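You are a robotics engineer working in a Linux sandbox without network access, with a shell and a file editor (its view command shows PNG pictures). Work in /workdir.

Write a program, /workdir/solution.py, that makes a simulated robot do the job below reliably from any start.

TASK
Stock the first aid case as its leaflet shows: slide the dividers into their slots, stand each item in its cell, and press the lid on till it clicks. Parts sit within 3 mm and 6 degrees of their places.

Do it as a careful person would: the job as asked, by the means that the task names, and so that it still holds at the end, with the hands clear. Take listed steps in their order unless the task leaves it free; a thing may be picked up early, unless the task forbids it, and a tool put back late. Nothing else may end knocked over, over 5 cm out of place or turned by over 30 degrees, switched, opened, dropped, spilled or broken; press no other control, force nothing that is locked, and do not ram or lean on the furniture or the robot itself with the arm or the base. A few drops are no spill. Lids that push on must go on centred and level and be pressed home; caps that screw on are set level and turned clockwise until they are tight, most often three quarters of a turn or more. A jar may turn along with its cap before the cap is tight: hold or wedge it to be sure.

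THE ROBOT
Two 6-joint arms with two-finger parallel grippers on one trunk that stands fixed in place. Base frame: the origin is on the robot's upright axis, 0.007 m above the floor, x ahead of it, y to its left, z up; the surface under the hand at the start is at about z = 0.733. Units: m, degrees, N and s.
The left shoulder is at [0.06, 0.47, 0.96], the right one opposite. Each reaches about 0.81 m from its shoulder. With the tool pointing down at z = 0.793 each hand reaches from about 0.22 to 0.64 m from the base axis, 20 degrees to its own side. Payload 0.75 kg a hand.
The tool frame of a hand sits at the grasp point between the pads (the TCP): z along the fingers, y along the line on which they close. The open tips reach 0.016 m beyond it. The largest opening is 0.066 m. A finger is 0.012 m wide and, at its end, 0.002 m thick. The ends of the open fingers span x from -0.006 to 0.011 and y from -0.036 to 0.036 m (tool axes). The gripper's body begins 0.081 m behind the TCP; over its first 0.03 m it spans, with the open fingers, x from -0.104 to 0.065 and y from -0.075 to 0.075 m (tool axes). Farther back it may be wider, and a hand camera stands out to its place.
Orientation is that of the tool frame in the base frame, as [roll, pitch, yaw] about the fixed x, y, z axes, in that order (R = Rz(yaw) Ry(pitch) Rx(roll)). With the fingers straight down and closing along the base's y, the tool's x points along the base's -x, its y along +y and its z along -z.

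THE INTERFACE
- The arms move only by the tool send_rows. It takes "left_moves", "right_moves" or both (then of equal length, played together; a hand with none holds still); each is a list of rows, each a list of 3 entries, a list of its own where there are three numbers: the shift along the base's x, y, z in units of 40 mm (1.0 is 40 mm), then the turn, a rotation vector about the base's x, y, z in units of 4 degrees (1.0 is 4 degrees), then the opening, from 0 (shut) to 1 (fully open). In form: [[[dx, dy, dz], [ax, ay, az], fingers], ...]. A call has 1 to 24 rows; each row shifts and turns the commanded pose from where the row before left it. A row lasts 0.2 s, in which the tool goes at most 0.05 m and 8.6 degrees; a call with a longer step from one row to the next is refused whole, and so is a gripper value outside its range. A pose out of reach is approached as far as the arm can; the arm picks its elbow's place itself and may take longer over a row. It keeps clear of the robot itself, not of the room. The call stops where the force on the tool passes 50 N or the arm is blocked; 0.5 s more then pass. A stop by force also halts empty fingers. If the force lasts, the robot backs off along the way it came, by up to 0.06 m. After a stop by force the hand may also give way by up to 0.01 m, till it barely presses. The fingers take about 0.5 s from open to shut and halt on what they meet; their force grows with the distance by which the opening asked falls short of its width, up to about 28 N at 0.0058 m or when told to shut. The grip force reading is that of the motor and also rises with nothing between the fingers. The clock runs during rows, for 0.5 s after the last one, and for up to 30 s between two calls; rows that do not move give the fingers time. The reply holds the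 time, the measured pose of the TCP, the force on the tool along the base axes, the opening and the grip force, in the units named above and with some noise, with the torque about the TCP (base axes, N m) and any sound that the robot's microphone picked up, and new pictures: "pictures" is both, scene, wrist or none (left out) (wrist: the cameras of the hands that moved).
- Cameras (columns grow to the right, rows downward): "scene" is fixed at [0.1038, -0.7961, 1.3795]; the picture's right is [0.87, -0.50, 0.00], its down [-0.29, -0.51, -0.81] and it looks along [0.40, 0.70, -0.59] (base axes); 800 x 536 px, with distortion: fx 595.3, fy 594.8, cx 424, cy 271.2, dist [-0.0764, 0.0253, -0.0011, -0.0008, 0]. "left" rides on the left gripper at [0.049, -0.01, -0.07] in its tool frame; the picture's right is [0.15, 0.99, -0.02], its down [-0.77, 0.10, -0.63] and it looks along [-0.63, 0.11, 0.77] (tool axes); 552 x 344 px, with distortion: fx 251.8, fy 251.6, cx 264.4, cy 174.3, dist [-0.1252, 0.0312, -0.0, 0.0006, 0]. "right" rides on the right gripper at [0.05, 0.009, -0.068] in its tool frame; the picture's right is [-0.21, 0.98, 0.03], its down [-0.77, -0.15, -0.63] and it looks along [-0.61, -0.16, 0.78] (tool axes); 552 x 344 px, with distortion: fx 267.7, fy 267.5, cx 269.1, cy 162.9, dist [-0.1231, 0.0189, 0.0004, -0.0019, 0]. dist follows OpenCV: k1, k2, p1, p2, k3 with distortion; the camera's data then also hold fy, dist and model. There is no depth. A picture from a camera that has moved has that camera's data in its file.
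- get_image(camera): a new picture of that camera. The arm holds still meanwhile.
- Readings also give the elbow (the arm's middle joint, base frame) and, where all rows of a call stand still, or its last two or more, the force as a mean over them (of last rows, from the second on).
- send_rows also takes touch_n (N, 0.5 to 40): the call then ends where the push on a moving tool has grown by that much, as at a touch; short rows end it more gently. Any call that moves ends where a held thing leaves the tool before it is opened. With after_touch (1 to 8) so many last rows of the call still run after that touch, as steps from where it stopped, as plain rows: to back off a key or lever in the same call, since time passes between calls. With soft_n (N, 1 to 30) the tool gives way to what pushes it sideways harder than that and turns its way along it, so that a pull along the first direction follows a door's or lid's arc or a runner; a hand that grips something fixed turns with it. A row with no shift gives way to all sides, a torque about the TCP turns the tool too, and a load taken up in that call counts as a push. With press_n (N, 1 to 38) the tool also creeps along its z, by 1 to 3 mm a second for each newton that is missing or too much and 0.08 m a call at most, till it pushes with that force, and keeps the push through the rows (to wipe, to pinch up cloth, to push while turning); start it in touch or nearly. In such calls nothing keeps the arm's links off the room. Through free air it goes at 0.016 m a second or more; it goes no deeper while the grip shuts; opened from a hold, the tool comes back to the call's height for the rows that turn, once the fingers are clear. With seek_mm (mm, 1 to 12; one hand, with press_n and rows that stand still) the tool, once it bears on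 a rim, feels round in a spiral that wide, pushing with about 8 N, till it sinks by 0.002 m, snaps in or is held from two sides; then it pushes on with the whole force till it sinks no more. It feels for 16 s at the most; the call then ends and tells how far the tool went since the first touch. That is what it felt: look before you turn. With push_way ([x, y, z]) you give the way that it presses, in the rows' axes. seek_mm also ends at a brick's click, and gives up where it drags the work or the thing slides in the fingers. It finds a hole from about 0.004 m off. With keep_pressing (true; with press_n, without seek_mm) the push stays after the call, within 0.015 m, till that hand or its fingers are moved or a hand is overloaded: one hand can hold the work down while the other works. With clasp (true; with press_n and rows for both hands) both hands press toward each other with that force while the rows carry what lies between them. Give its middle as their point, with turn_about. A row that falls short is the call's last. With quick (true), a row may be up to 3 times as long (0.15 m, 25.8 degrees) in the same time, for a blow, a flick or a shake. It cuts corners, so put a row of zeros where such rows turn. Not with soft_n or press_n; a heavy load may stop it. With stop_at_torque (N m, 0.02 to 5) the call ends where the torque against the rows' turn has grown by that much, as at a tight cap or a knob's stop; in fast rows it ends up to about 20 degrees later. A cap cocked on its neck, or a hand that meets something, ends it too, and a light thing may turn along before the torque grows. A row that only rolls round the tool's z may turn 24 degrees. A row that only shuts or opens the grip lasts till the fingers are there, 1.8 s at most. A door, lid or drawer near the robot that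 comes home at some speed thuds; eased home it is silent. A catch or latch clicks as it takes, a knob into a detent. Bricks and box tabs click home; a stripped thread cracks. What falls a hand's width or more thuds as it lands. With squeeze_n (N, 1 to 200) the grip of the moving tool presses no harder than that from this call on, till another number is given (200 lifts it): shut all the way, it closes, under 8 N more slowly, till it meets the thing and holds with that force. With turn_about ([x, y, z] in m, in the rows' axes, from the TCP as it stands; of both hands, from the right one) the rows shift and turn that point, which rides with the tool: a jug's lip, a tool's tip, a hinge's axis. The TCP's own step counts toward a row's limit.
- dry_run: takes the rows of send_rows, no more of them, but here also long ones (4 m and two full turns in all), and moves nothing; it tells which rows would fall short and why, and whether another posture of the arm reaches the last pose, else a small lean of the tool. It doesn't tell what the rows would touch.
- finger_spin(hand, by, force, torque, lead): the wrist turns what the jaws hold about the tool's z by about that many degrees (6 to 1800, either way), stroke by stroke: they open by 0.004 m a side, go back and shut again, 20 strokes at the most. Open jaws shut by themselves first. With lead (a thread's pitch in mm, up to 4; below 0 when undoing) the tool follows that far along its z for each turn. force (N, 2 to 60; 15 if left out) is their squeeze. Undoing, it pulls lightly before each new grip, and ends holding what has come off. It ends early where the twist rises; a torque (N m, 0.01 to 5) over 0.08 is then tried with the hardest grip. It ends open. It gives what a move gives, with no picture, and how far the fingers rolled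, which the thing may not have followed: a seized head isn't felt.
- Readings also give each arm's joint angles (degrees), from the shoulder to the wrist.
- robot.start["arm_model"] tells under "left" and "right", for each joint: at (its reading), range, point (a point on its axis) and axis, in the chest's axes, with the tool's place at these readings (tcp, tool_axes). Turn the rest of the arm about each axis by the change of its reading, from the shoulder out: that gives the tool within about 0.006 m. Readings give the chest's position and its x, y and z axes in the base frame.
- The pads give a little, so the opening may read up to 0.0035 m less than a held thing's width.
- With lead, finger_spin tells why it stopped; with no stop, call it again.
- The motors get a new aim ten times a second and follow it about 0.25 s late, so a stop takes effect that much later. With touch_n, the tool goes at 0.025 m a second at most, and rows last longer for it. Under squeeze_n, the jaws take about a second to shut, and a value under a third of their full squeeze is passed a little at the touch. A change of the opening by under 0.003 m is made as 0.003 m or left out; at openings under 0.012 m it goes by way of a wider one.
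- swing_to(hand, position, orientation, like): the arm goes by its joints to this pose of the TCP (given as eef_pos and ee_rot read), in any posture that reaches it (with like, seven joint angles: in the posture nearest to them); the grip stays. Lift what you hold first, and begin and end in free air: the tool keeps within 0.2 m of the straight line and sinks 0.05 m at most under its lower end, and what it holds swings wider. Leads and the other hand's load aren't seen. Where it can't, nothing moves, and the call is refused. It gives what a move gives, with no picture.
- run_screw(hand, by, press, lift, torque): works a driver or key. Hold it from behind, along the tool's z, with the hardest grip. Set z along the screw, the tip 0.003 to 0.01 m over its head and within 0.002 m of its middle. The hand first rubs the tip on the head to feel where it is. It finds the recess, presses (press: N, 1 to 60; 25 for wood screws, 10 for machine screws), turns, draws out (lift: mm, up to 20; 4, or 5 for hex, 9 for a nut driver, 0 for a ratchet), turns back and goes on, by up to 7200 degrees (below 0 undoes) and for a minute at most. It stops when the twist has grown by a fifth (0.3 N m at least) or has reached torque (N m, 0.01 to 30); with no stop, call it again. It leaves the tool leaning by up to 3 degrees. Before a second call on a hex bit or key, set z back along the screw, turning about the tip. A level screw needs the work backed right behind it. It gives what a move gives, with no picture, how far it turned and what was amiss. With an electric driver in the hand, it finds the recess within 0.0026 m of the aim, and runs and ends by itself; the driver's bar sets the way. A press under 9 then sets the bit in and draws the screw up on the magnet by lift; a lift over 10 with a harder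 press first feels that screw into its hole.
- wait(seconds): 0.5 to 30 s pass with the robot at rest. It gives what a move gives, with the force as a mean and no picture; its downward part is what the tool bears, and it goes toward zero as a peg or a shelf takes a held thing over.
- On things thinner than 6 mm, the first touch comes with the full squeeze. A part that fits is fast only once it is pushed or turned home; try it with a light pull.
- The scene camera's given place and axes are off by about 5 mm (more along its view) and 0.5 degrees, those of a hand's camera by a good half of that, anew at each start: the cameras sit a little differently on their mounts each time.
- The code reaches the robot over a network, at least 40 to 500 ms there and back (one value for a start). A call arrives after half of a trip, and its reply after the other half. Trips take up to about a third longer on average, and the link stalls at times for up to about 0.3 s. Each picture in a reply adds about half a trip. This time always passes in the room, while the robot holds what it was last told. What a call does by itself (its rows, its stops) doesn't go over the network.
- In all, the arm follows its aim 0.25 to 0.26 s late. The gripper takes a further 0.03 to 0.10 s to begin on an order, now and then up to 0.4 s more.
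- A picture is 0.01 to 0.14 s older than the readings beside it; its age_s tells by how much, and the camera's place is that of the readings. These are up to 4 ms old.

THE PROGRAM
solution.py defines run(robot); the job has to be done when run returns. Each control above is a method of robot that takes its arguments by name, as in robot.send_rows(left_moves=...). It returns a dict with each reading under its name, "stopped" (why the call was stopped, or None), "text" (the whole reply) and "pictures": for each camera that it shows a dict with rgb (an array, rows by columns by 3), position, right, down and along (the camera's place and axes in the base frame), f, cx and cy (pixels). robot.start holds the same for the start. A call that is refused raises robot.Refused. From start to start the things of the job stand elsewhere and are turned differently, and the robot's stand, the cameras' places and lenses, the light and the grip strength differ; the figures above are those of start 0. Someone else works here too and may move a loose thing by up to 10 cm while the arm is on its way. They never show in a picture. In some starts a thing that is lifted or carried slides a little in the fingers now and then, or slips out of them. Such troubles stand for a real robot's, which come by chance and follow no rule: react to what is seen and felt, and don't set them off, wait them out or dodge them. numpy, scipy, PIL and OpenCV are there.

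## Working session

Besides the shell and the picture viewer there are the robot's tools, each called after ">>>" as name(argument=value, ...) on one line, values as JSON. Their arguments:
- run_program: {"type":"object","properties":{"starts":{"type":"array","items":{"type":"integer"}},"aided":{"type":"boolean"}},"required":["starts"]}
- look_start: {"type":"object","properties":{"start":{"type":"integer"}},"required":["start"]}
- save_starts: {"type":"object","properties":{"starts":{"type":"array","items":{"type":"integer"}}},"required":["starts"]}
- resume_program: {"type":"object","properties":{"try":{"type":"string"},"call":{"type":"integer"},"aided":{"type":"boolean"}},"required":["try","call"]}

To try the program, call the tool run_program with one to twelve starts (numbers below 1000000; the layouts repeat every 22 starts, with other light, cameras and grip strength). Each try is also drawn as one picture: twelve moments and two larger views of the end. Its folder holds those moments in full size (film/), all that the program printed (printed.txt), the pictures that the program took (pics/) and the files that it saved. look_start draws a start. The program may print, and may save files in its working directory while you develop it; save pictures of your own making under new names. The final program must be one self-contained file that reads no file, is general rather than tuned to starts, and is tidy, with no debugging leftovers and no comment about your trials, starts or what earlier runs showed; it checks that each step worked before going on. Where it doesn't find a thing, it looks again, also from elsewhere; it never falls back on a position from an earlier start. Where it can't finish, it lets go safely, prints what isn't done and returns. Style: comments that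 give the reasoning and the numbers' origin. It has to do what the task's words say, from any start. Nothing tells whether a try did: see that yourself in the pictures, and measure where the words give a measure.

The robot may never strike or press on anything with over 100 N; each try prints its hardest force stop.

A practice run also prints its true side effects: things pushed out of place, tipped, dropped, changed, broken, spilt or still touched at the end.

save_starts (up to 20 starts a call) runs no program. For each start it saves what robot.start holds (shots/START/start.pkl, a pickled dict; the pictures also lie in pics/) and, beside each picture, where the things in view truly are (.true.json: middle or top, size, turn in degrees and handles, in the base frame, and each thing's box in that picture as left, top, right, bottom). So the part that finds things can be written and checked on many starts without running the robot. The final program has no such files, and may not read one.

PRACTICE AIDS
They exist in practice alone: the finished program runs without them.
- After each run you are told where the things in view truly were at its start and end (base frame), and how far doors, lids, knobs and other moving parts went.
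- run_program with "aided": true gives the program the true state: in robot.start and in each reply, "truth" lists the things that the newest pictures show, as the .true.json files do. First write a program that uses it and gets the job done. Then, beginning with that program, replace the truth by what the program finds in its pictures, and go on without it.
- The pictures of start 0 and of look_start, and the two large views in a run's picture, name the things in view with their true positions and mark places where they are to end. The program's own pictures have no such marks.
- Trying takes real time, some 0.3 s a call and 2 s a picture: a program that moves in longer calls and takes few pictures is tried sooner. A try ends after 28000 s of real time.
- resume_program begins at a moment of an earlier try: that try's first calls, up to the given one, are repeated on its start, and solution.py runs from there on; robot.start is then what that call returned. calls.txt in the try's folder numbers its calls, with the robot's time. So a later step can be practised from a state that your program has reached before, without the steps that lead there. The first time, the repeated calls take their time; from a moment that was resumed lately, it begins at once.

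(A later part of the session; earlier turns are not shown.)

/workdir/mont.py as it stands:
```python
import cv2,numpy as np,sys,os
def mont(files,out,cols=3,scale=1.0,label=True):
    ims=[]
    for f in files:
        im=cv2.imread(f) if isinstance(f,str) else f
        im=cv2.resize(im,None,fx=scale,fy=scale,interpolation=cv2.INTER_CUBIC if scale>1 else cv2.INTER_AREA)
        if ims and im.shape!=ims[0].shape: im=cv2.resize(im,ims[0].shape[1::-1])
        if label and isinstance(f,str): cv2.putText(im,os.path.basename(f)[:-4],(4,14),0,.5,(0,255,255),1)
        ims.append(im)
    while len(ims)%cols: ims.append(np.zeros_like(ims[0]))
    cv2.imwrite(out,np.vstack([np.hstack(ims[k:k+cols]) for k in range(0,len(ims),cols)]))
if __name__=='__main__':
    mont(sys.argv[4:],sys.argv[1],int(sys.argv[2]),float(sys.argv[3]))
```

```bash
cd /workdir; cat > kin.py <<'E'
import numpy as np
from scipy.spatial.transform import Rotation as Rot
def R_of(r): return Rot.from_euler('xyz',r,degrees=True).as_matrix()
class Kin:
    def __init__(s,start,h):
        m=start['arm_model'][h]; k=[0,1,3,4,5,6]
        c=np.array(start['chest position'])
        s.q0=np.radians(np.array(m['at'])[k]); s.pt=np.array(m['point'])[k]+c; s.ax=np.array(m['axis'])[k]; s.ax/=np.linalg.norm(s.ax,axis=1)[:,None]
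        s.tcp=np.array(m['tcp'])+c; s.R=Rot.from_matrix(np.array(m['tool_axes']).T).as_matrix()
    def fk(s,q,jac=False):
        R=np.eye(3);t=np.zeros(3);A=[];P=[]
        for i in range(6):
            a=R@s.ax[i];p=R@s.pt[i]+t;A.append(a);P.append(p)
            Q=Rot.from_rotvec(a*(q[i]-s.q0[i])).as_matrix(); R=Q@R; t=Q@(t-p)+p
        p=R@s.tcp+t; R=R@s.R
        if jac: return p,R,np.array([np.r_[np.cross(a,p-o),a] for a,o in zip(A,P)]).T
        return p,R
    def ik(s,p,R,q):
        q=q.copy()
        for i in range(30):
            p0,R0,J=s.fk(q,True); e=np.r_[p-p0,Rot.from_matrix(R@R0.T).as_rotvec()]
            q+=np.linalg.solve(J,e)
            if np.abs(e).max()<1e-7:break
        return q
def qof(r,h): return np.radians(np.array(r[h+'_joint angles'])[[0,1,3,4,5,6]])
E
python3 -c "
from kin import *; import pickle
np.set_printoptions(precision=2,suppress=True,linewidth=200,floatmode='fixed',sign=' ')
st,log=pickle.load(open('runs/004_start0/log.pkl','rb')); h='right'; K=Kin(st,h)
print(K.fk(qof(st,h))[0]*1000,Rot.from_matrix(K.fk(qof(st,h))[1]).as_euler('xyz',degrees=True),st['right_ee_rot'])
for i,(tag,path,r,t) in enumerate(log):
    if tag.startswith('step') and i%2: continue
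    if tag.startswith('rot') and i%3: continue
    if i>150: break
    p,R=path[-1]; pm=np.array(r[h+'_eef_pos']); Rm=R_of(r[h+'_ee_rot']); q=qof(r,h)
    qm=K.ik(pm,Rm,q); qc=K.ik(p,R,q)
    print(tag,'e',np.round((pm-p)*1000,1).tolist(),'dq',np.degrees(qm-qc),'F',r[h+'_force'])
print(np.mean([l[3] for l in log]))
"
```

```text
[ 276.75  -82.46 1070.31] [-179.31   -0.35 -179.74] [-179.2, -0.4, -179.7]
zero e [-0.1, -0.2, 0.0] dq [-0.02  0.06 -0.09  0.04  0.16 -0.01] F [-3.1, -5.1, -4.0]
go e [-0.3, -0.2, 6.7] dq [-0.20 -0.67 -0.29  0.49  0.75 -0.48] F [0.3, 0.3, 4.1]
zero e [-0.1, -0.0, 6.5] dq [-0.23 -0.65 -0.29  0.58  0.66 -0.64] F [-0.2, 0.7, 3.2]
zero e [-0.1, -0.0, 6.5] dq [-0.23 -0.65 -0.29  0.58  0.66 -0.64] F [0.9, 0.8, 3.6]
zero e [-0.1, -0.0, 6.5] dq [-0.23 -0.65 -0.29  0.58  0.66 -0.64] F [0.9, 0.3, 3.7]
wait e [-0.1, -0.0, 6.5] dq [-0.23 -0.65 -0.29  0.58  0.66 -0.64] F [0.7, 0.0, 4.2]
step0+1 e [-1.4, -0.0, 6.0] dq [-0.13 -0.80  0.05  0.58  0.47 -0.65] F [0.1, 0.9, 4.8]
step0+1 e [-3.5, -0.7, 3.3] dq [-0.01 -0.95  0.85  0.50 -0.13 -0.20] F [-7.2, -4.7, 0.3]
step0+1 e [-3.9, -1.4, 3.1] dq [-0.09 -1.10  1.16  0.58 -0.33 -0.11] F [-8.1, -6.0, -0.8]
step0+1 e [-3.8, -1.1, 2.7] dq [-0.07 -1.03  1.13  0.58 -0.37 -0.08] F [-8.2, -6.0, 0.5]
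step0+1 e [-4.2, -1.0, 2.1] dq [ 0.00 -1.00  1.21  0.50 -0.42  0.12] F [-8.9, -5.7, -0.4]
step0+1 e [-4.3, -1.4, 2.2] dq [-0.03 -1.07  1.31  0.50 -0.45 -0.01] F [-9.1, -6.1, -0.7]
step0-1 e [-3.3, -1.0, 3.0] dq [-0.09 -0.88  0.84  0.56 -0.09 -0.08] F [-4.1, -3.0, -0.2]
step0-1 e [-1.1, -1.7, 1.7] dq [-0.31 -0.45  0.40  0.53  0.07 -0.30] F [4.6, 3.2, 1.4]
step0-1 e [-1.0, -1.6, -1.3] dq [-0.31  0.01  0.26  0.55  0.10 -0.31] F [7.1, 4.0, 0.1]
step0-1 e [-1.1, -2.6, -5.0] dq [-0.42  0.38  0.41  0.57 -0.06 -0.43] F [10.6, 7.2, -1.6]
step0-1 e [-1.0, -2.5, -7.1] dq [-0.41  0.65  0.41  0.55 -0.19 -0.42] F [10.8, 7.9, -2.4]
step0-1 e [-1.7, -2.3, -6.8] dq [-0.33  0.64  0.38  0.53 -0.01 -0.33] F [11.1, 7.5, -2.2]
step1+1 e [-2.3, -2.8, -5.9] dq [-0.33  0.43  0.53  0.54  0.04 -0.44] F [9.3, 6.6, -2.6]
step1+1 e [-4.0, -3.6, -5.9] dq [-0.28  0.10  1.06  0.54 -0.17 -0.39] F [1.6, 1.0, -4.9]
step1+1 e [-2.7, -3.4, -3.0] dq [-0.33 -0.28  1.07  0.48 -0.38 -0.31] F [-2.9, -3.6, -3.0]
step1+1 e [-2.6, -3.2, -0.9] dq [-0.33 -0.57  1.12  0.52 -0.41 -0.32] F [-4.6, -4.0, -1.1]
step1+1 e [-2.3, -3.7, 1.1] dq [-0.41 -0.91  1.26  0.56 -0.50 -0.42] F [-7.5, -6.6, -1.5]
step1+1 e [-2.5, -3.4, 1.9] dq [-0.34 -1.01  1.27  0.49 -0.49 -0.32] F [-8.2, -7.3, -0.1]
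step1-1 e [-2.4, -1.3, 2.8] dq [-0.14 -0.83  0.78  0.49 -0.19 -0.21] F [-3.7, -3.9, 0.8]
step1-1 e [-2.1, 0.1, 1.6] dq [-0.05 -0.49  0.48  0.55 -0.14 -0.05] F [3.8, 3.8, 1.9]
step1-1 e [-3.0, 0.5, -1.2] dq [ 0.04 -0.15  0.50  0.59 -0.14  0.03] F [5.1, 4.5, 1.2]
step1-1 e [-2.9, 0.5, -3.4] dq [ 0.05  0.20  0.38  0.55 -0.09  0.14] F [7.6, 6.8, -0.3]
step1-1 e [-3.3, -0.3, -6.7] dq [-0.01  0.52  0.54  0.57 -0.21  0.07] F [10.5, 8.5, -2.1]
step1-1 e [-3.1, 0.2, -6.0] dq [ 0.02  0.55  0.34  0.57 -0.04  0.01] F [10.0, 8.3, -1.8]
step2+1 e [-3.7, -0.2, -8.0] dq [ 0.04  0.66  0.59  0.54 -0.25  0.03] F [7.8, 4.9, -4.3]
step2+1 e [-4.3, -1.7, -8.9] dq [-0.06  0.56  0.94  0.52 -0.36 -0.06] F [3.2, 2.5, -6.0]
step2+1 e [-4.9, -2.2, -9.5] dq [-0.09  0.50  1.15  0.58 -0.44 -0.11] F [3.5, 2.7, -5.3]
step2+1 e [-4.5, -2.1, -8.5] dq [-0.11  0.48  0.97  0.58 -0.24 -0.13] F [1.6, 1.6, -5.8]
step2+1 e [-4.5, -1.9, -10.2] dq [-0.08  0.70  0.97  0.56 -0.31 -0.09] F [2.5, 0.7, -6.9]
step2+1 e [-4.5, -1.8, -9.2] dq [-0.08  0.54  1.02  0.58 -0.34 -0.09] F [2.8, 1.2, -6.5]
step2-1 e [-4.4, -1.8, -8.4] dq [-0.05  0.54  0.87  0.49 -0.12 -0.03] F [1.0, 0.7, -3.9]
step2-1 e [-3.1, -1.1, -5.3] dq [-0.11  0.33  0.56  0.55 -0.03 -0.10] F [5.4, 3.5, -2.2]
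step2-1 e [-2.1, -0.3, -2.8] dq [-0.09  0.17  0.30  0.53  0.03 -0.08] F [8.2, 6.3, 0.2]
step2-1 e [-3.3, -0.8, -2.5] dq [-0.05 -0.07  0.63  0.54 -0.06 -0.05] F [6.8, 5.4, 0.5]
step2-1 e [-2.3, -0.4, -0.5] dq [-0.08 -0.25  0.51  0.52 -0.12 -0.07] F [7.1, 5.1, 1.5]
step2-1 e [-2.2, -0.2, 1.4] dq [-0.07 -0.43  0.41  0.54  0.02 -0.07] F [3.8, 2.4, 1.8]
rot0+1 e [-2.6, -0.5, 0.1] dq [-0.03 -0.31  0.48  0.43  0.03  0.01] F [5.0, 4.7, -0.3]
rot0+1 e [-2.5, -0.8, -4.7] dq [ 0.01  0.50  0.17  0.22  0.30  0.04] F [9.0, 7.0, -0.8]
rot0-1 e [-2.2, -1.9, -6.4] dq [-0.34  0.37  0.76  0.78 -0.46 -0.78] F [4.0, 2.4, -3.7]
rot0-1 e [-3.5, -3.7, -1.8] dq [-0.38 -0.47  1.14  0.63 -0.21 -0.53] F [-3.5, -3.2, -2.6]
rot1+1 e [-2.8, -3.0, 2.6] dq [-0.24 -1.05  1.17  0.35 -0.35 -0.17] F [-8.3, -5.4, 0.4]
rot1+1 e [-3.7, -1.9, 2.8] dq [-0.03 -1.05  1.13  0.26 -0.26 -0.02] F [-8.9, -5.2, -0.4]
rot1-1 e [-3.2, -2.1, 2.8] dq [-0.33 -0.62  0.47  0.81  0.58 -0.47] F [-5.8, -5.1, 0.3]
rot1-1 e [-1.9, -1.7, -4.7] dq [-0.26  0.43  0.29  0.55  0.15 -0.26] F [9.9, 6.2, -1.1]
rot2+1 e [-2.6, -2.9, -6.7] dq [-0.28  0.48  0.62  0.44 -0.03 -0.15] F [5.3, 3.3, -3.9]
rot2+1 e [-2.7, -2.3, -6.8] dq [-0.33  0.49  0.62  0.73 -0.11 -0.21] F [8.3, 7.0, -2.7]
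rot2-1 e [-3.3, -2.6, -6.7] dq [-0.23  0.44  0.68  0.52 -0.00 -0.63] F [6.6, 4.4, -2.0]
rot2-1 e [-3.1, -2.0, -6.7] dq [-0.21  0.44  0.68  0.59 -0.16 -0.64] F [5.7, 4.4, -3.3]
slow0+1 e [-3.5, -1.4, 2.3] dq [-0.16 -0.96  1.16  0.64 -0.37 -0.36] F [-9.3, -6.1, -1.1]
zero e [-3.3, -1.4, 2.3] dq [-0.17 -0.93  1.11  0.64 -0.35 -0.38] F [-9.7, -5.8, 0.3]
slow0-1 e [-1.3, -2.8, -6.4] dq [-0.44  0.58  0.39  0.61 -0.02 -0.88] F [10.2, 7.8, -1.9]
zero e [-1.4, -2.9, -6.4] dq [-0.41  0.59  0.38  0.53  0.04 -0.81] F [11.4, 7.3, -1.1]
fast0+1 e [-3.9, -2.7, 1.5] dq [-0.29 -1.09  1.59  0.70 -0.56 -0.38] F [-9.8, -6.7, -0.5]
zero e [-3.2, -2.5, 1.9] dq [-0.29 -1.04  1.41  0.64 -0.53 -0.37] F [-10.2, -6.1, -1.9]
fast0-1 e [-1.4, -2.1, -6.1] dq [-0.36  0.61  0.27  0.61  0.06 -0.90] F [10.0, 7.9, -2.1]
zero e [-2.1, -2.7, -6.6] dq [-0.37  0.49  0.58  0.61 -0.12 -0.91] F [11.4, 8.3, -1.5]
slow1+1 e [-2.3, -3.0, 2.2] dq [-0.34 -0.99  1.21  0.62 -0.45 -0.75] F [-8.4, -6.2, -1.4]
zero e [-2.3, -2.9, 2.2] dq [-0.33 -0.98  1.19  0.62 -0.45 -0.64] F [-6.6, -6.3, 0.2]
slow1-1 e [-2.4, -0.8, -7.0] dq [-0.15  0.68  0.36  0.62 -0.09 -0.50] F [11.3, 7.8, -1.8]
zero e [-2.4, -0.9, -7.0] dq [-0.16  0.66  0.38  0.62 -0.10 -0.51] F [10.9, 8.0, -2.2]
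fast1+1 e [-3.7, -3.6, 1.6] dq [-0.26 -1.27  1.84  0.61 -0.82 -0.85] F [-7.4, -7.7, -0.6]
zero e [-3.2, -3.2, 1.5] dq [-0.26 -1.14  1.64  0.61 -0.75 -0.75] F [-7.7, -7.8, 0.1]
fast1-1 e [-1.5, -2.5, -6.4] dq [-0.40  0.58  0.39  0.62 -0.03 -0.54] F [9.9, 7.8, -1.9]
zero e [-2.0, -2.9, -6.7] dq [-0.40  0.49  0.60  0.62 -0.15 -0.54] F [10.5, 7.0, -2.1]
slow2+1 e [-2.5, -3.0, -10.8] dq [-0.38  0.74  1.01  0.61 -0.44 -0.56] F [1.7, 0.7, -5.5]
zero e [-2.5, -3.0, -10.7] dq [-0.38  0.73  1.00  0.61 -0.43 -0.56] F [1.8, 0.9, -6.6]
slow2-1 e [-0.6, -1.0, 6.5] dq [-0.32 -1.00  0.27  0.63  0.17 -0.55] F [0.1, -0.1, 3.3]
zero e [-0.6, -1.0, 6.4] dq [-0.32 -0.99  0.28  0.63  0.15 -0.55] F [0.6, 1.4, 3.7]
fast2+1 e [-2.7, -2.1, -10.3] dq [-0.28  0.58  1.14  0.63 -0.55 -0.53] F [2.2, 1.8, -4.7]
zero e [-2.7, -2.1, -9.8] dq [-0.31  0.61  0.99  0.69 -0.36 -0.57] F [2.3, 0.5, -5.8]
fast2-1 e [-1.3, -1.5, 6.7] dq [-0.31 -1.17  0.50  0.63  0.11 -0.55] F [0.5, -0.2, 3.8]
zero e [-1.4, -1.9, 6.0] dq [-0.35 -1.17  0.66  0.63 -0.04 -0.58] F [0.7, 1.8, 3.5]
rand e [-3.4, -1.0, -2.6] dq [-0.57  0.30 -0.51  0.46  2.54 -1.03] F [9.6, 4.5, -4.3]
rand e [-4.3, -2.9, 0.9] dq [-0.59 -0.59  0.72  1.63  0.69 -1.23] F [-8.0, -5.1, 0.3]
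rand e [-0.2, -1.1, -3.0] dq [-0.75  0.86 -0.95  1.45  2.17 -1.83] F [9.2, 3.1, -1.3]
rand e [-2.3, -4.1, 2.0] dq [-0.42 -1.10  1.00  1.07 -0.34 -1.50] F [-4.4, -6.9, -0.1]
rand e [-0.1, 0.3, 1.9] dq [-0.61  0.04 -0.53  1.39  0.78 -1.34] F [7.1, 5.7, -1.3]
rand e [-1.3, -4.7, 1.7] dq [-0.58 -0.71  0.68  0.89  0.34 -1.11] F [-7.4, -7.4, -3.6]
rand e [-3.1, -1.9, -1.3] dq [-0.30 -0.03  0.20  0.92  0.68 -0.64] F [6.4, 5.2, -0.6]
rand e [-2.4, -3.1, -5.8] dq [-0.18  0.32  0.70  0.19  0.14 -0.32] F [2.9, 1.2, -5.2]
rand e [-2.8, -0.5, -2.8] dq [-0.19  0.21 -0.04  1.36  0.62 -1.58] F [7.9, 7.5, -1.6]
rand e [-3.9, -2.9, 1.9] dq [-0.72 -0.57  0.18  1.50  1.67 -1.73] F [-8.3, -3.2, -0.7]
rand e [-3.6, -4.2, -3.2] dq [-0.56 -0.58  1.09  1.26 -0.43 -1.69] F [-1.2, -1.9, -3.9]
rand e [-1.8, -4.6, 3.9] dq [-0.06 -1.30  0.97 -0.24 -0.04 -0.92] F [-4.2, -7.5, -2.0]
rand e [-0.4, -2.8, 8.4] dq [-0.54 -1.67  0.45  0.72  0.18 -0.95] F [0.7, 0.3, 3.6]
0.7079260079633622
```

```bash
cd /workdir
cat > solution.py <<'E'
import numpy as np, pickle, time
from scipy.spatial.transform import Rotation as Rot
def R_of(r): return Rot.from_euler('xyz',r,degrees=True).as_matrix()
DOWN=np.diag([-1.,1,-1])
def ori(yaw,lean): return Rot.from_euler('yz',[-lean,yaw],degrees=True).as_matrix()@DOWN
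def run(robot):
    log=[]
    cmd={h:[np.array(robot.start[h+'_eef_pos']),DOWN] for h in ('left','right')}
    def go(h,p,R,g=1.0,pic='wrist',step=0.03,**kw):
        p=np.array(p); sh=np.array([.06,.47 if h=='left' else -.47,.96]); re=np.linalg.norm(p-.2*R[:,2]-sh)
        if re>0.595: print('far',re,p); return
        d=p-cmd[h][0]; w=Rot.from_matrix(R@cmd[h][1].T).as_rotvec(degrees=True)
        n=int(max(1,np.ceil(np.linalg.norm(d)/step),np.ceil(np.linalg.norm(w)/7)))
        a={h+'_moves':[[list(d/n/.04),list(w/n/4),g]]*n+[[[0,0,0],[0,0,0],g]]}
        if pic: a['pictures']=pic
        r=robot.send_rows(**a,**kw); cmd[h]=[p,R]
        print(len(log)+1,h,p.round(3),r[h+'_eef_pos'],r[h+'_force'],r[h+'_finger_gap'],r['stopped'])
        log.append((h,r)); return r
    T=robot.start['truth']
    case=[t for t in T if t['name']=='first aid case'][0]; c=np.array(case['centre']); c[2]=case['foot_top_z'][0]
    a=case['yaw']+90; Y=Rot.from_euler('z',a,degrees=True).as_matrix()
    L='left';H='right'
    go(H,[.3,-.3,.95],DOWN,pic=None)
    for p,yw,ln in [([.36,.3,.92],0,0),([.40,.3,.86],0,0),([.32,.22,.83],0,0),([.27,.22,.8],0,25),([.28,.38,.8],0,25),([.28,.31,.8],0,25),([.36,.35,.84],0,20),([.40,.25,.84],-60,10)]:
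        go(L,p,ori(yw,ln))
    go(L,c+Y@[-.05,.1,.13],ori(a-40,15))
    go(L,c+Y@[-.03,.1,.08],ori(a-90,25))
    go(L,c+Y@[-.03,.05,.07],ori(a-90,25))
    go(L,c+Y@[-.06,.06,.12],ori(a,20))
    for g in (0.75,0.5,0.25,0,1): go(L,c+Y@[-.06,.06,.12],ori(a,20),g=g)
    go(L,[.3,.35,.98],DOWN,pic=None)
    for p,yw,ln in [([.5,-.3,.92],0,0),([.52,-.3,.86],0,0),([.48,-.3,.83],0,25),([.52,-.33,.86],60,10),([.54,-.33,.85],90,10),([.54,-.43,.83],90,30),([.37,-.46,.83],90,20),([.35,-.45,.775],90,30),([.35,-.45,.86],90,10),([.38,-.3,.86],90,0),([.38,-.3,.86],45,0)]:
        go(H,p,ori(yw,ln))
    for p,yw,ln in [([-.05,-.08,.15],40,20),([0,-.11,.09],90,20),([0,-.13,.06],90,25),([-.03,-.09,.055],45,20),([-.03,-.09,.05],0,20),([.02,-.09,.05],0,25),([-.1,-.09,.05],0,25),([-.11,-.09,.03],0,38),([-.11,-.02,.035],0,38),([-.06,-.02,.07],0,30),([-.06,-.02,.14],0,30),([.06,-.07,.12],30,30),([.09,-.07,.10],30,35)]:
        go(H,c+Y@p,ori(a+yw,ln))
    for g in (1,0.75,0.5,0.25,0,.4): go(H,c+Y@[-.035,-.127,.08],ori(a,20),g=g)
    go(H,c+Y@[-.035,-.127,.036],ori(a,20),g=.4,step=.01)
    go(H,c+Y@[-.035,-.127,.036],ori(a,20),g=0)
    go(H,c+Y@[-.135,-.127,.04],ori(a,20),g=0,step=.008)
    go(H,c+Y@[-.135,-.127,.04],ori(a,20),g=.4)
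    go(H,c+Y@[-.135,-.127,.14],ori(a,20),g=1,pic='both')
    pickle.dump((robot.start,log),open('log.pkl','wb'))
    print('\n'*3)
E
```

```text
(no output)
```

>>> run_program(starts=[0], aided=true)

```text
start 0: the program ran to its end; ended at 94 s after 54 calls; force stops 1, the hardest at 50 N; side effects: none; picture: runs/005_start0/film.png
truly, at the start (base frame, m): first aid case middle [0.492, 0.014, 0.751], turned -85.0 degrees; case divider middle [0.328, -0.207, 0.759], turned -82.0 degrees; case divider middle [0.338, -0.269, 0.759], turned 93.0 degrees; case divider middle [0.34, -0.345, 0.759], turned 95.0 degrees; case divider middle [0.345, -0.409, 0.759], turned -87.0 degrees; case divider middle [0.397, -0.212, 0.759], turned 95.0 degrees; case divider middle [0.409, -0.285, 0.759], turned 99.0 degrees; case divider middle [0.382, -0.327, 0.759], turned 91.0 degrees; case divider middle [0.413, -0.404, 0.759], turned 95.0 degrees; eye wash bottle middle [0.325, 0.208, 0.77], turned -135.0 degrees; burn gel jar middle [0.336, 0.39, 0.764], turned 94.0 degrees; bandage strip box middle [0.482, 0.225, 0.769], turned -83.0 degrees; gauze pad box middle [0.456, 0.418, 0.765], turned -165.0 degrees; elastic bandage middle [0.407, 0.246, 0.764]; exam glove box middle [0.476, 0.319, 0.767], turned 62.0 degrees; iodine bottle middle [0.388, 0.347, 0.771], turned -101.0 degrees
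truly, at the end (base frame, m): first aid case middle [0.484, 0.037, 0.751], turned -106.0 degrees; case divider middle [0.321, -0.221, 0.741], turned -87.0 degrees; case divider middle [0.332, -0.283, 0.738], turned 91.0 degrees; case divider middle [0.33, -0.374, 0.758], turned 92.0 degrees; case divider middle [0.333, -0.441, 0.759], turned -88.0 degrees; case divider middle [0.393, -0.25, 0.758], turned 92.0 degrees; case divider middle [0.401, -0.314, 0.748], turned 92.0 degrees; case divider middle [0.37, -0.347, 0.742], turned 90.0 degrees; case divider middle [0.401, -0.44, 0.759], turned 92.0 degrees; eye wash bottle middle [0.326, 0.211, 0.77], turned -134.0 degrees; burn gel jar middle [0.336, 0.394, 0.764], turned 95.0 degrees; bandage strip box middle [0.483, 0.229, 0.769], turned -82.0 degrees; gauze pad box middle [0.455, 0.422, 0.765], turned -165.0 degrees; elastic bandage middle [0.409, 0.251, 0.764]; exam glove box middle [0.476, 0.323, 0.767], turned 62.0 degrees; iodine bottle middle [0.388, 0.35, 0.771], turned -100.0 degrees
8, 4.0] 0.066 None
28 right [ 0.35 -0.45  0.86] [0.3437, -0.4507, 0.8596] [1.3, 1.0, -6.2] 0.066 None
29 right [ 0.38 -0.3   0.86] [0.3765, -0.3022, 0.8629] [-7.5, -3.0, 0.2] 0.066 None
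30 right [ 0.38 -0.3   0.86] [0.3767, -0.3015, 0.8624] [-6.7, -3.1, 0.5] 0.066 None
31 right [ 0.449 -0.07   0.883] [0.4456, -0.075, 0.8821] [-7.9, -9.8, 0.3] 0.066 None
32 right [ 0.502 -0.096  0.823] [0.4984, -0.0991, 0.8231] [-11.3, -7.9, 1.9] 0.066 None
33 right [ 0.503 -0.116  0.793] [0.5019, -0.1191, 0.7928] [4.1, 1.7, 1.8] 0.066 None
34 right [ 0.47  -0.078  0.788] [0.4829, -0.0988, 0.7876] [8.5, -1.4, 7.0] 0.0653 None
35 right [ 0.47  -0.078  0.783] [0.4671, -0.084, 0.7832] [-7.7, -8.7, 2.6] 0.066 None
36 right [ 0.52  -0.074  0.783] [0.5109, -0.0731, 0.7815] [-10.5, -10.3, 3.5] 0.066 None
37 right [ 0.4   -0.084  0.783] [0.4007, -0.0908, 0.7759] [8.7, 11.5, -5.7] 0.066 None
38 right [ 0.39  -0.085  0.763] [0.3966, -0.0917, 0.7729] [-0.4, -3.0, 8.9] 0.0653 None
39 right [ 0.384 -0.016  0.768] [0.4005, -0.074, 0.7734] [2.4, 6.5, -0.8] 0.0658 stopped in row 3 (right hand): the force on the tool passed its limit at 50 N (the readings are from after the stop); the commanded pose is now the measured one
40 right [ 0.434 -0.011  0.803] [0.4502, -0.0719, 0.8107] [-6.2, -9.5, 1.8] 0.066 None
41 right [ 0.434 -0.011  0.873] [0.4492, -0.0727, 0.8627] [1.3, 1.6, -6.4] 0.066 None
42 right [ 0.558 -0.051  0.853] [0.574, -0.1109, 0.8574] [-10.9, -8.0, 1.2] 0.066 None
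43 right [ 0.588 -0.048  0.833] [0.6022, -0.1084, 0.8365] [-10.5, -6.6, 2.6] 0.066 None
44 right [ 0.468 -0.116  0.813] [0.4824, -0.172, 0.8094] [9.7, 8.5, -6.3] 0.0658 None
45 right [ 0.468 -0.116  0.813] [0.4812, -0.1757, 0.8083] [10.0, 8.8, -5.9] 0.0498 None
46 right [ 0.468 -0.116  0.813] [0.4808, -0.1758, 0.808] [5.0, 5.1, -5.9] 0.0328 None
47 right [ 0.468 -0.116  0.813] [0.4811, -0.176, 0.8081] [7.4, 6.7, -6.0] 0.0168 None
48 right [ 0.468 -0.116  0.813] [0.4813, -0.1762, 0.8081] [6.8, 6.5, -6.4] 0.0 None
49 right [ 0.468 -0.116  0.813] [0.4815, -0.1764, 0.8083] [4.1, 3.8, -5.8] 0.026 None
50 right [ 0.468 -0.116  0.769] [0.4852, -0.1723, 0.7805] [0.2, 1.3, 4.3] 0.026 None
51 right [ 0.468 -0.116  0.769] [0.4852, -0.1732, 0.7796] [0.3, 0.1, 4.0] 0.0 None
52 right [ 0.369 -0.124  0.773] [0.3838, -0.1857, 0.7744] [7.0, 6.9, -6.6] 0.0 None
53 right [ 0.369 -0.124  0.773] [0.3841, -0.1857, 0.7748] [7.1, 6.7, -6.1] 0.026 None
54 right [ 0.369 -0.124  0.873] [0.3831, -0.1858, 0.8724] [0.8, 0.6, -6.7] 0.066 None
```

```bash
cd /workdir; head -28 runs/005_start0/printed.txt | cut -c1-110; mkdir -p e5; python3 -c "
import pickle,cv2
st,log=pickle.load(open('runs/005_start0/log.pkl','rb'))
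for i,(h,r) in enumerate(log):
    if h in r['pictures']: cv2.imwrite(f'e5/{i+1}.png',r['pictures'][h]['rgb'][...,::-1])
"; cd e5; python3 ../mont.py ../v/a.png 3 1.0 {20..34}.png
```

```text
1 right [ 0.3  -0.3   0.95] [0.2994, -0.3001, 0.952] [6.6, 5.0, 0.1] 0.066 None
2 left [0.36 0.3  0.92] [0.3593, 0.2996, 0.9195] [9.7, -7.0, 0.2] 0.066 None
3 left [0.4  0.3  0.86] [0.3946, 0.301, 0.8623] [-7.5, 3.4, 1.8] 0.066 None
4 left [0.32 0.22 0.83] [0.3203, 0.2199, 0.8362] [2.0, -1.3, 3.5] 0.066 None
5 left [0.27 0.22 0.8 ] [0.2701, 0.2205, 0.8044] [2.1, -4.1, 1.6] 0.066 None
6 left [0.28 0.38 0.8 ] [0.2795, 0.3799, 0.8041] [5.1, -6.6, -2.8] 0.066 None
7 left [0.28 0.31 0.8 ] [0.2779, 0.3135, 0.8043] [-3.8, 5.8, 2.0] 0.066 None
8 left [0.36 0.35 0.84] [0.3533, 0.3521, 0.8389] [-2.4, 1.8, -4.5] 0.066 None
9 left [0.4  0.25 0.84] [0.3962, 0.2538, 0.8424] [-7.9, 4.6, 0.3] 0.066 None
10 left [0.433 0.109 0.863] [0.43, 0.1124, 0.8612] [-8.8, 8.1, 0.4] 0.066 None
11 left [0.453 0.111 0.813] [0.4485, 0.1146, 0.811] [-9.6, 5.5, 1.5] 0.066 None
12 left [0.458 0.061 0.803] [0.4531, 0.0653, 0.8006] [-10.4, 9.7, 1.2] 0.066 None
13 left [0.427 0.069 0.853] [0.424, 0.0737, 0.8511] [-7.7, 11.7, 0.9] 0.066 None
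14 left [0.427 0.069 0.853] [0.4241, 0.0732, 0.8511] [-8.2, 10.7, 0.6] 0.05 None
15 left [0.427 0.069 0.853] [0.4242, 0.0729, 0.8509] [-9.4, 12.5, 0.6] 0.033 None
16 left [0.427 0.069 0.853] [0.424, 0.0728, 0.8508] [-7.5, 10.8, 0.0] 0.017 None
17 left [0.427 0.069 0.853] [0.4251, 0.0726, 0.8516] [-1.6, 1.9, 2.4] 0.0 None
18 left [0.427 0.069 0.853] [0.4251, 0.0726, 0.8515] [-4.3, 5.4, 1.6] 0.0658 None
19 left [0.3  0.35 0.98] [0.301, 0.3504, 0.9815] [8.4, -4.7, 1.1] 0.0658 None
20 right [ 0.5  -0.3   0.92] [0.4966, -0.301, 0.9208] [-10.8, -4.4, -1.0] 0.066 None
21 right [ 0.52 -0.3   0.86] [0.5149, -0.3013, 0.8621] [-9.0, -3.3, 2.0] 0.066 None
22 right [ 0.48 -0.3   0.83] [0.477, -0.3029, 0.8242] [8.5, 4.6, -5.1] 0.066 None
23 right [ 0.52 -0.33  0.86] [0.5156, -0.3312, 0.8609] [-8.2, -2.6, 1.8] 0.066 None
24 right [ 0.54 -0.33  0.85] [0.5354, -0.3304, 0.8506] [-11.0, -1.8, -0.5] 0.066 None
25 right [ 0.54 -0.43  0.83] [0.5362, -0.4308, 0.8317] [-9.9, 2.5, 1.8] 0.066 None
26 right [ 0.37 -0.46  0.83] [0.3673, -0.4594, 0.8308] [8.2, -1.5, -6.3] 0.066 None
27 right [ 0.35  -0.45   0.775] [0.3494, -0.4488, 0.7834] [2.2, -0.8, 4.0] 0.066 None
28 right [ 0.35 -0.45  0.86] [0.3437, -0.4507, 0.8596] [1.3, 1.0, -6.2] 0.066 None
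```

View /workdir/v/a.png

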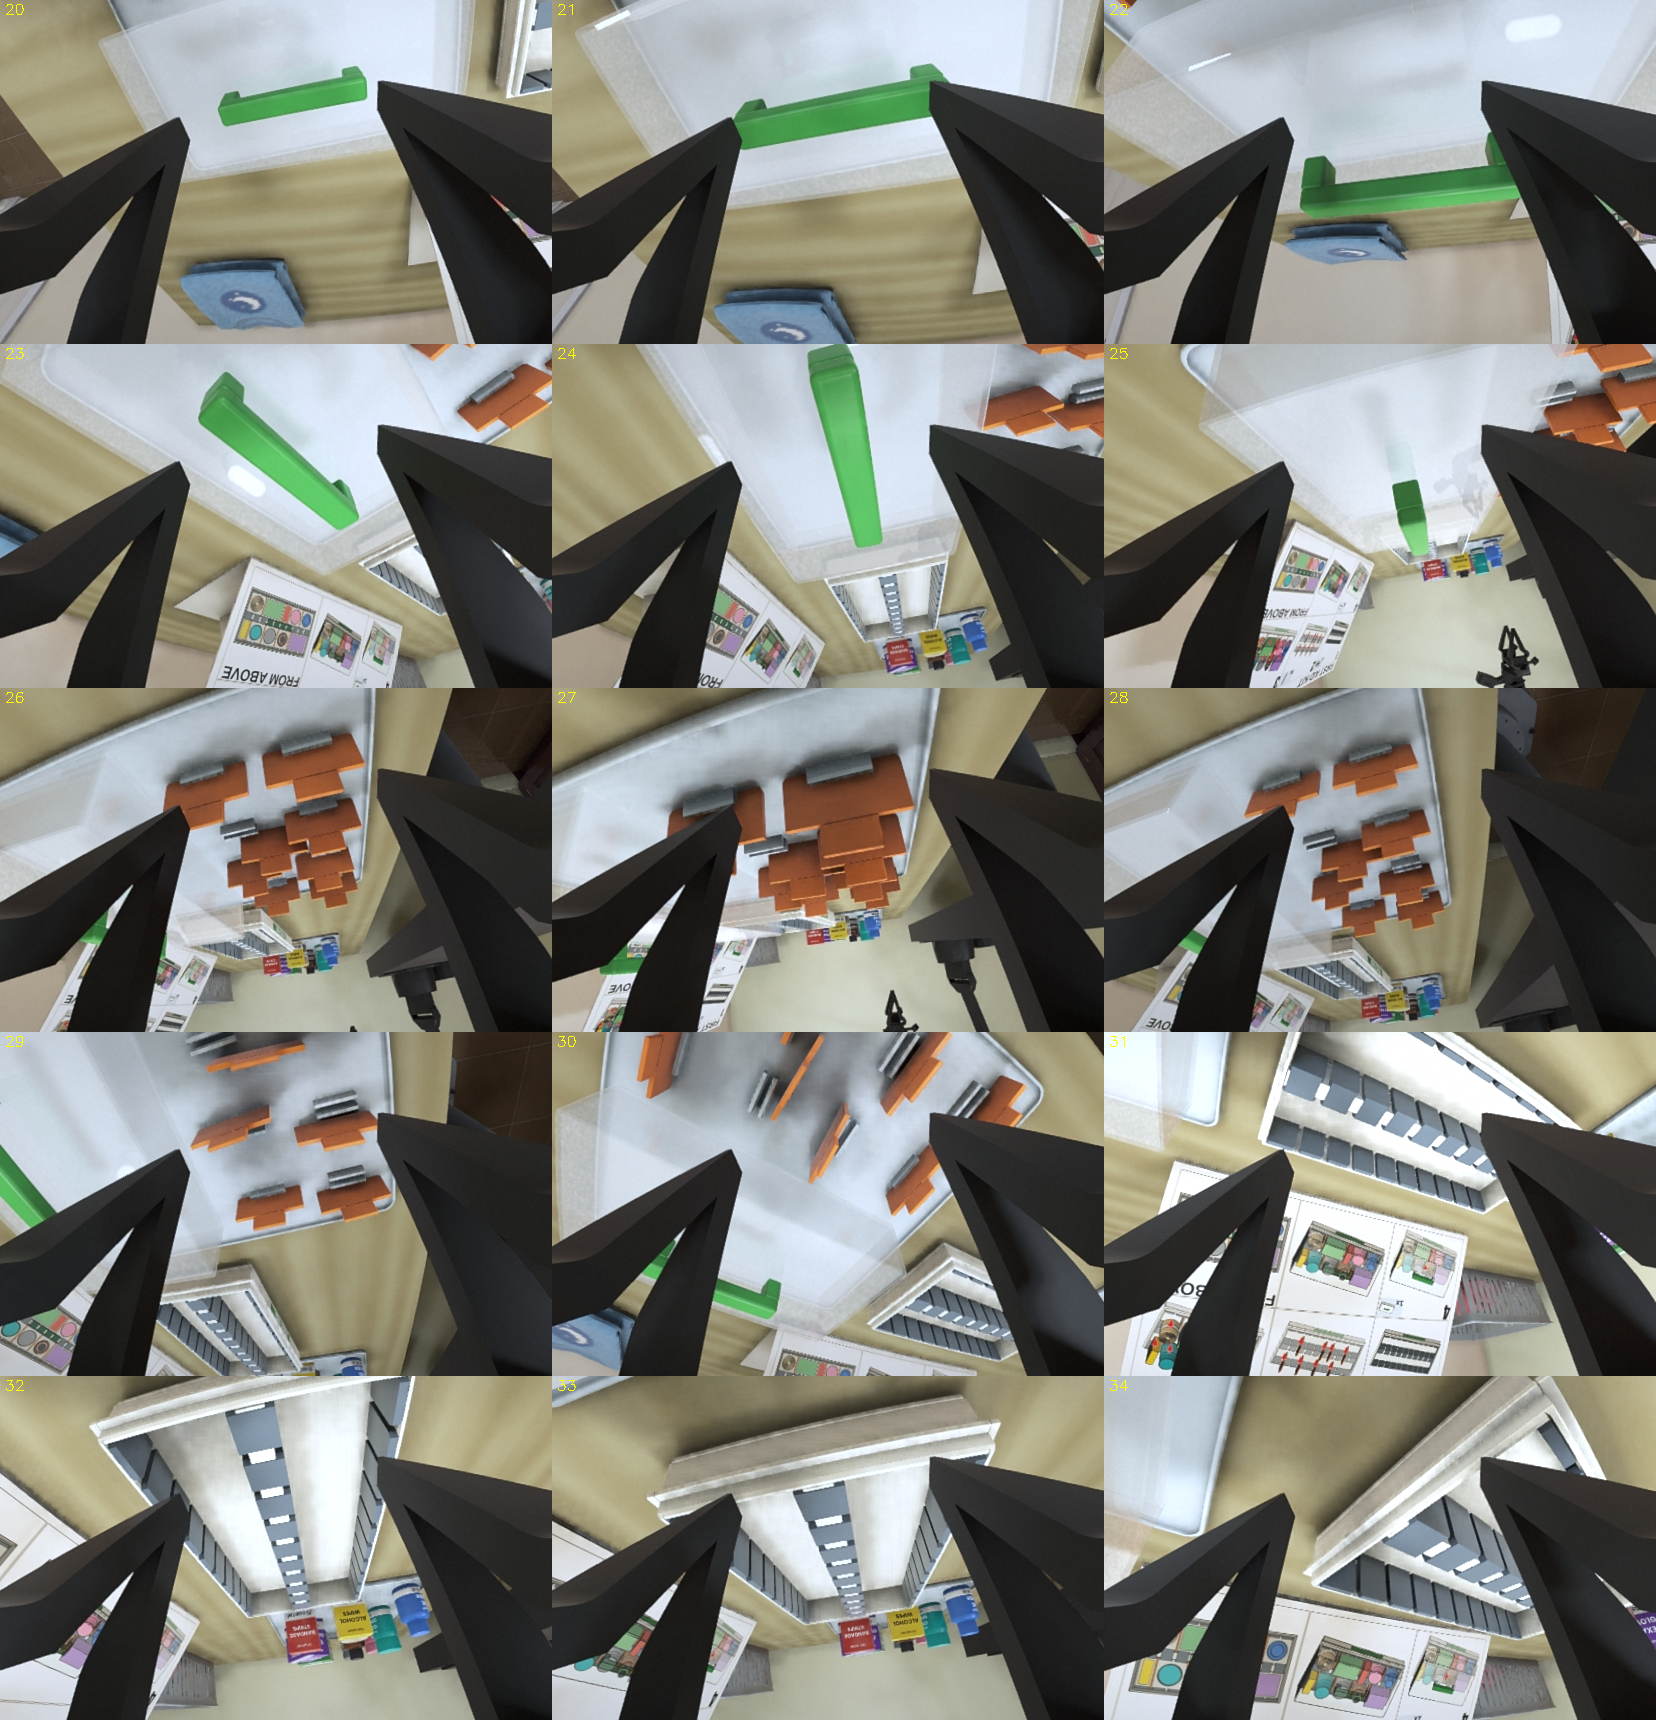

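```bash
cd /workdir/e5; python3 ../mont.py ../v/a.png 3 1.0 {2..13}.png 35.png 37.png 38.png
```

```text
(no output)
```

View /workdir/v/a.png

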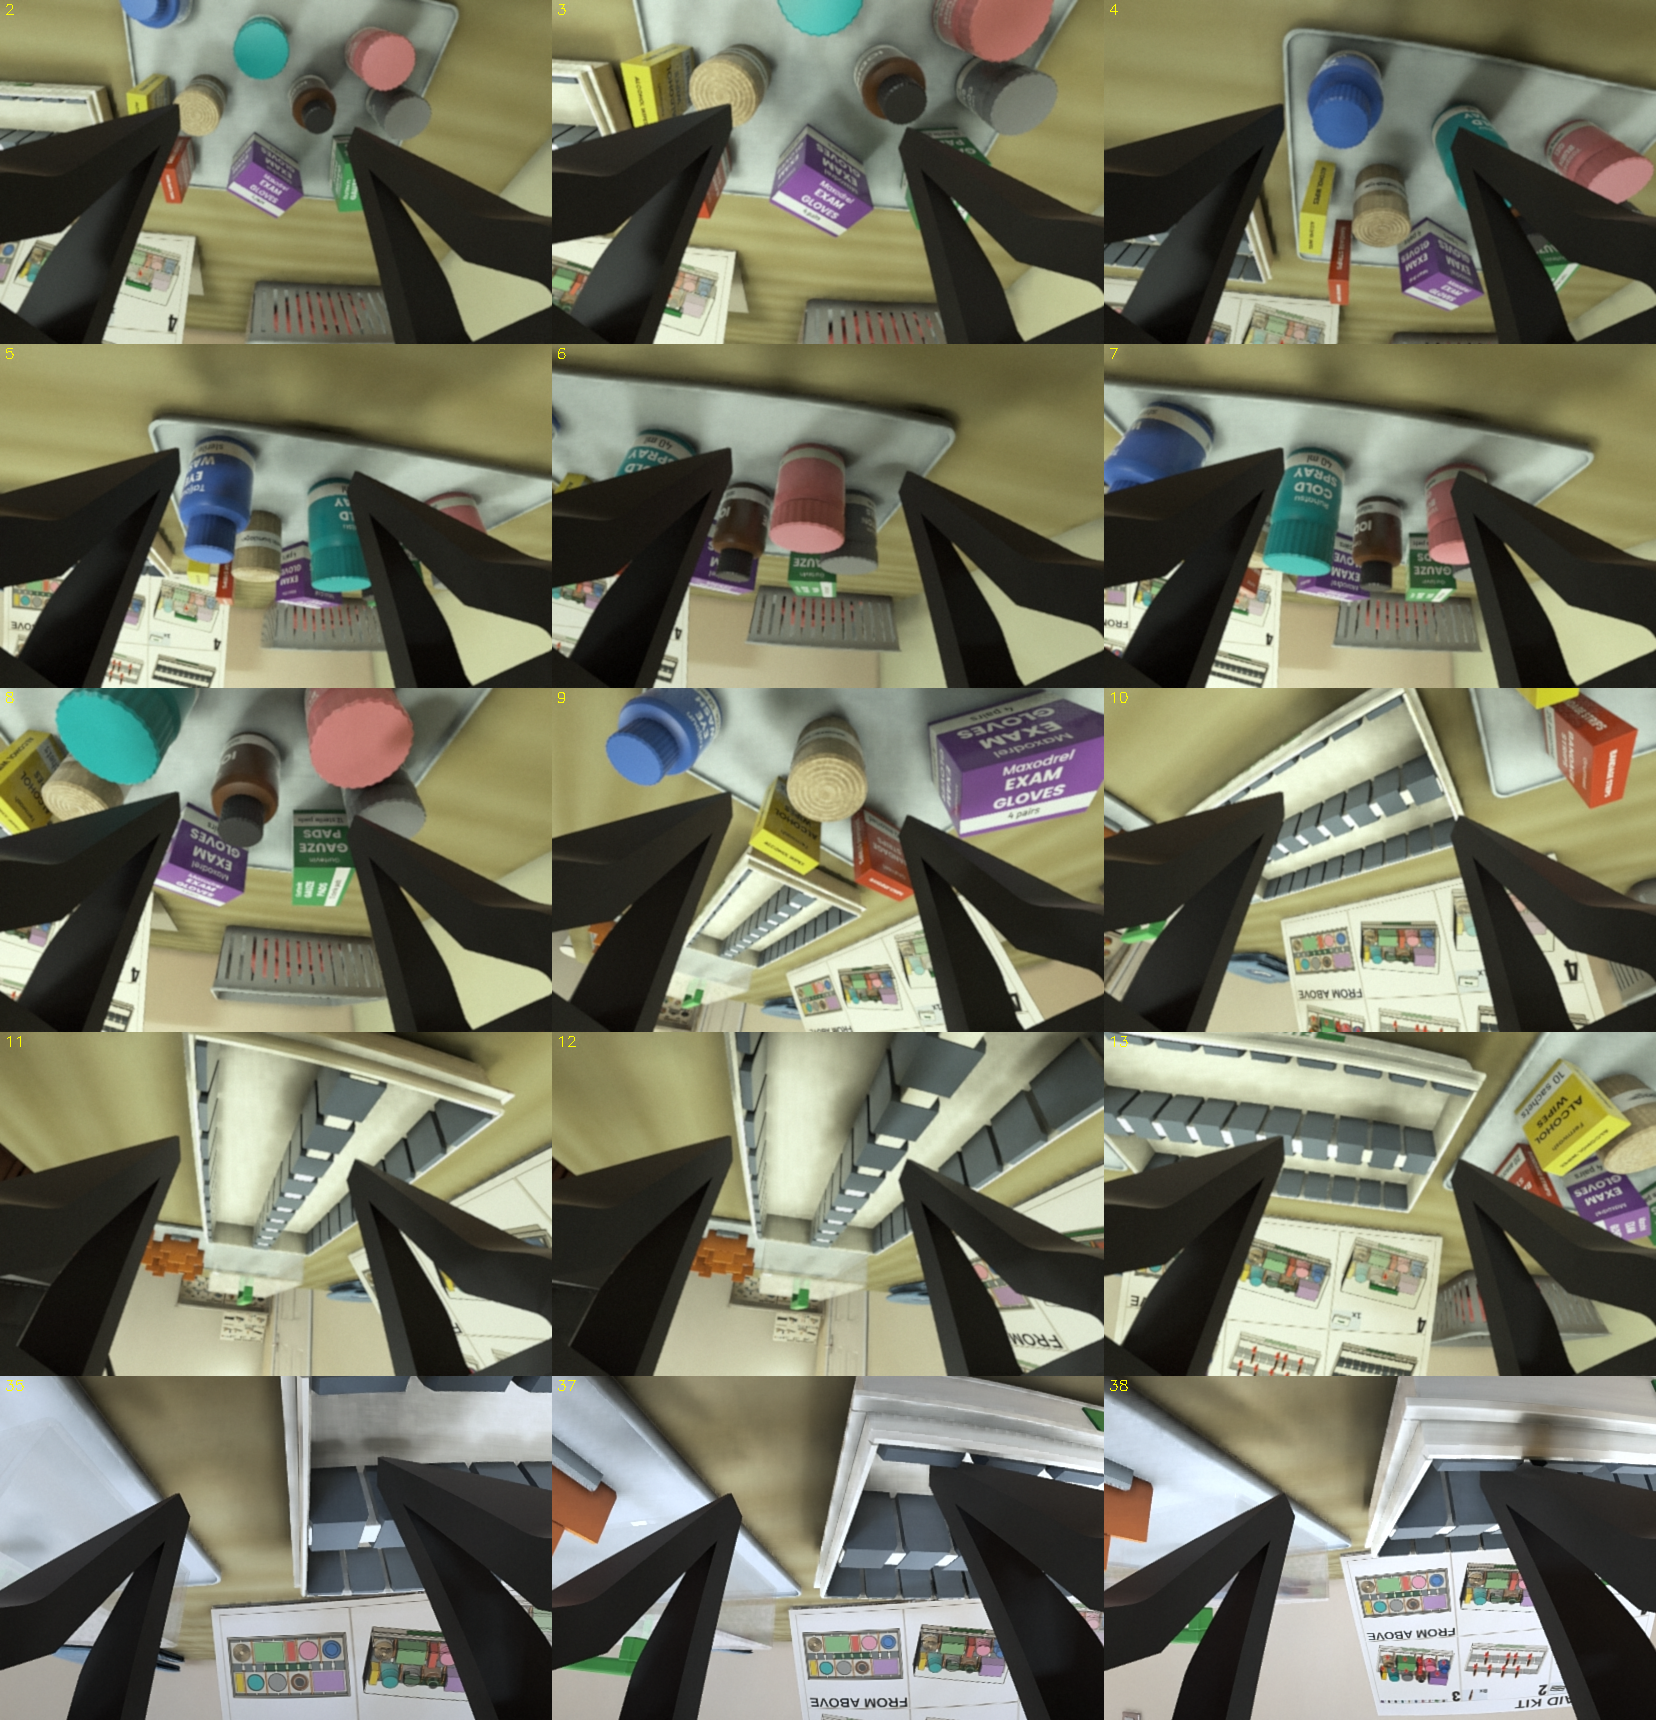

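```bash
cd /workdir; python3 -c "
import cv2,numpy as np
a=cv2.imread('e5/33.png')[0:170,80:480]; b=cv2.imread('e5/37.png')[0:230,250:552]; c=cv2.imread('runs/003_start0/pics/010_right.png')[0:200,80:480]; d=cv2.imread('e5/38.png')[0:140,250:552]
f=lambda x,s:cv2.resize(x,None,fx=s,fy=s,interpolation=cv2.INTER_CUBIC)
cv2.imwrite('v/a.png',f(np.hstack([np.vstack([a,c]),np.vstack([b,d])]),2.6))
"
```

```text
(no output)
```

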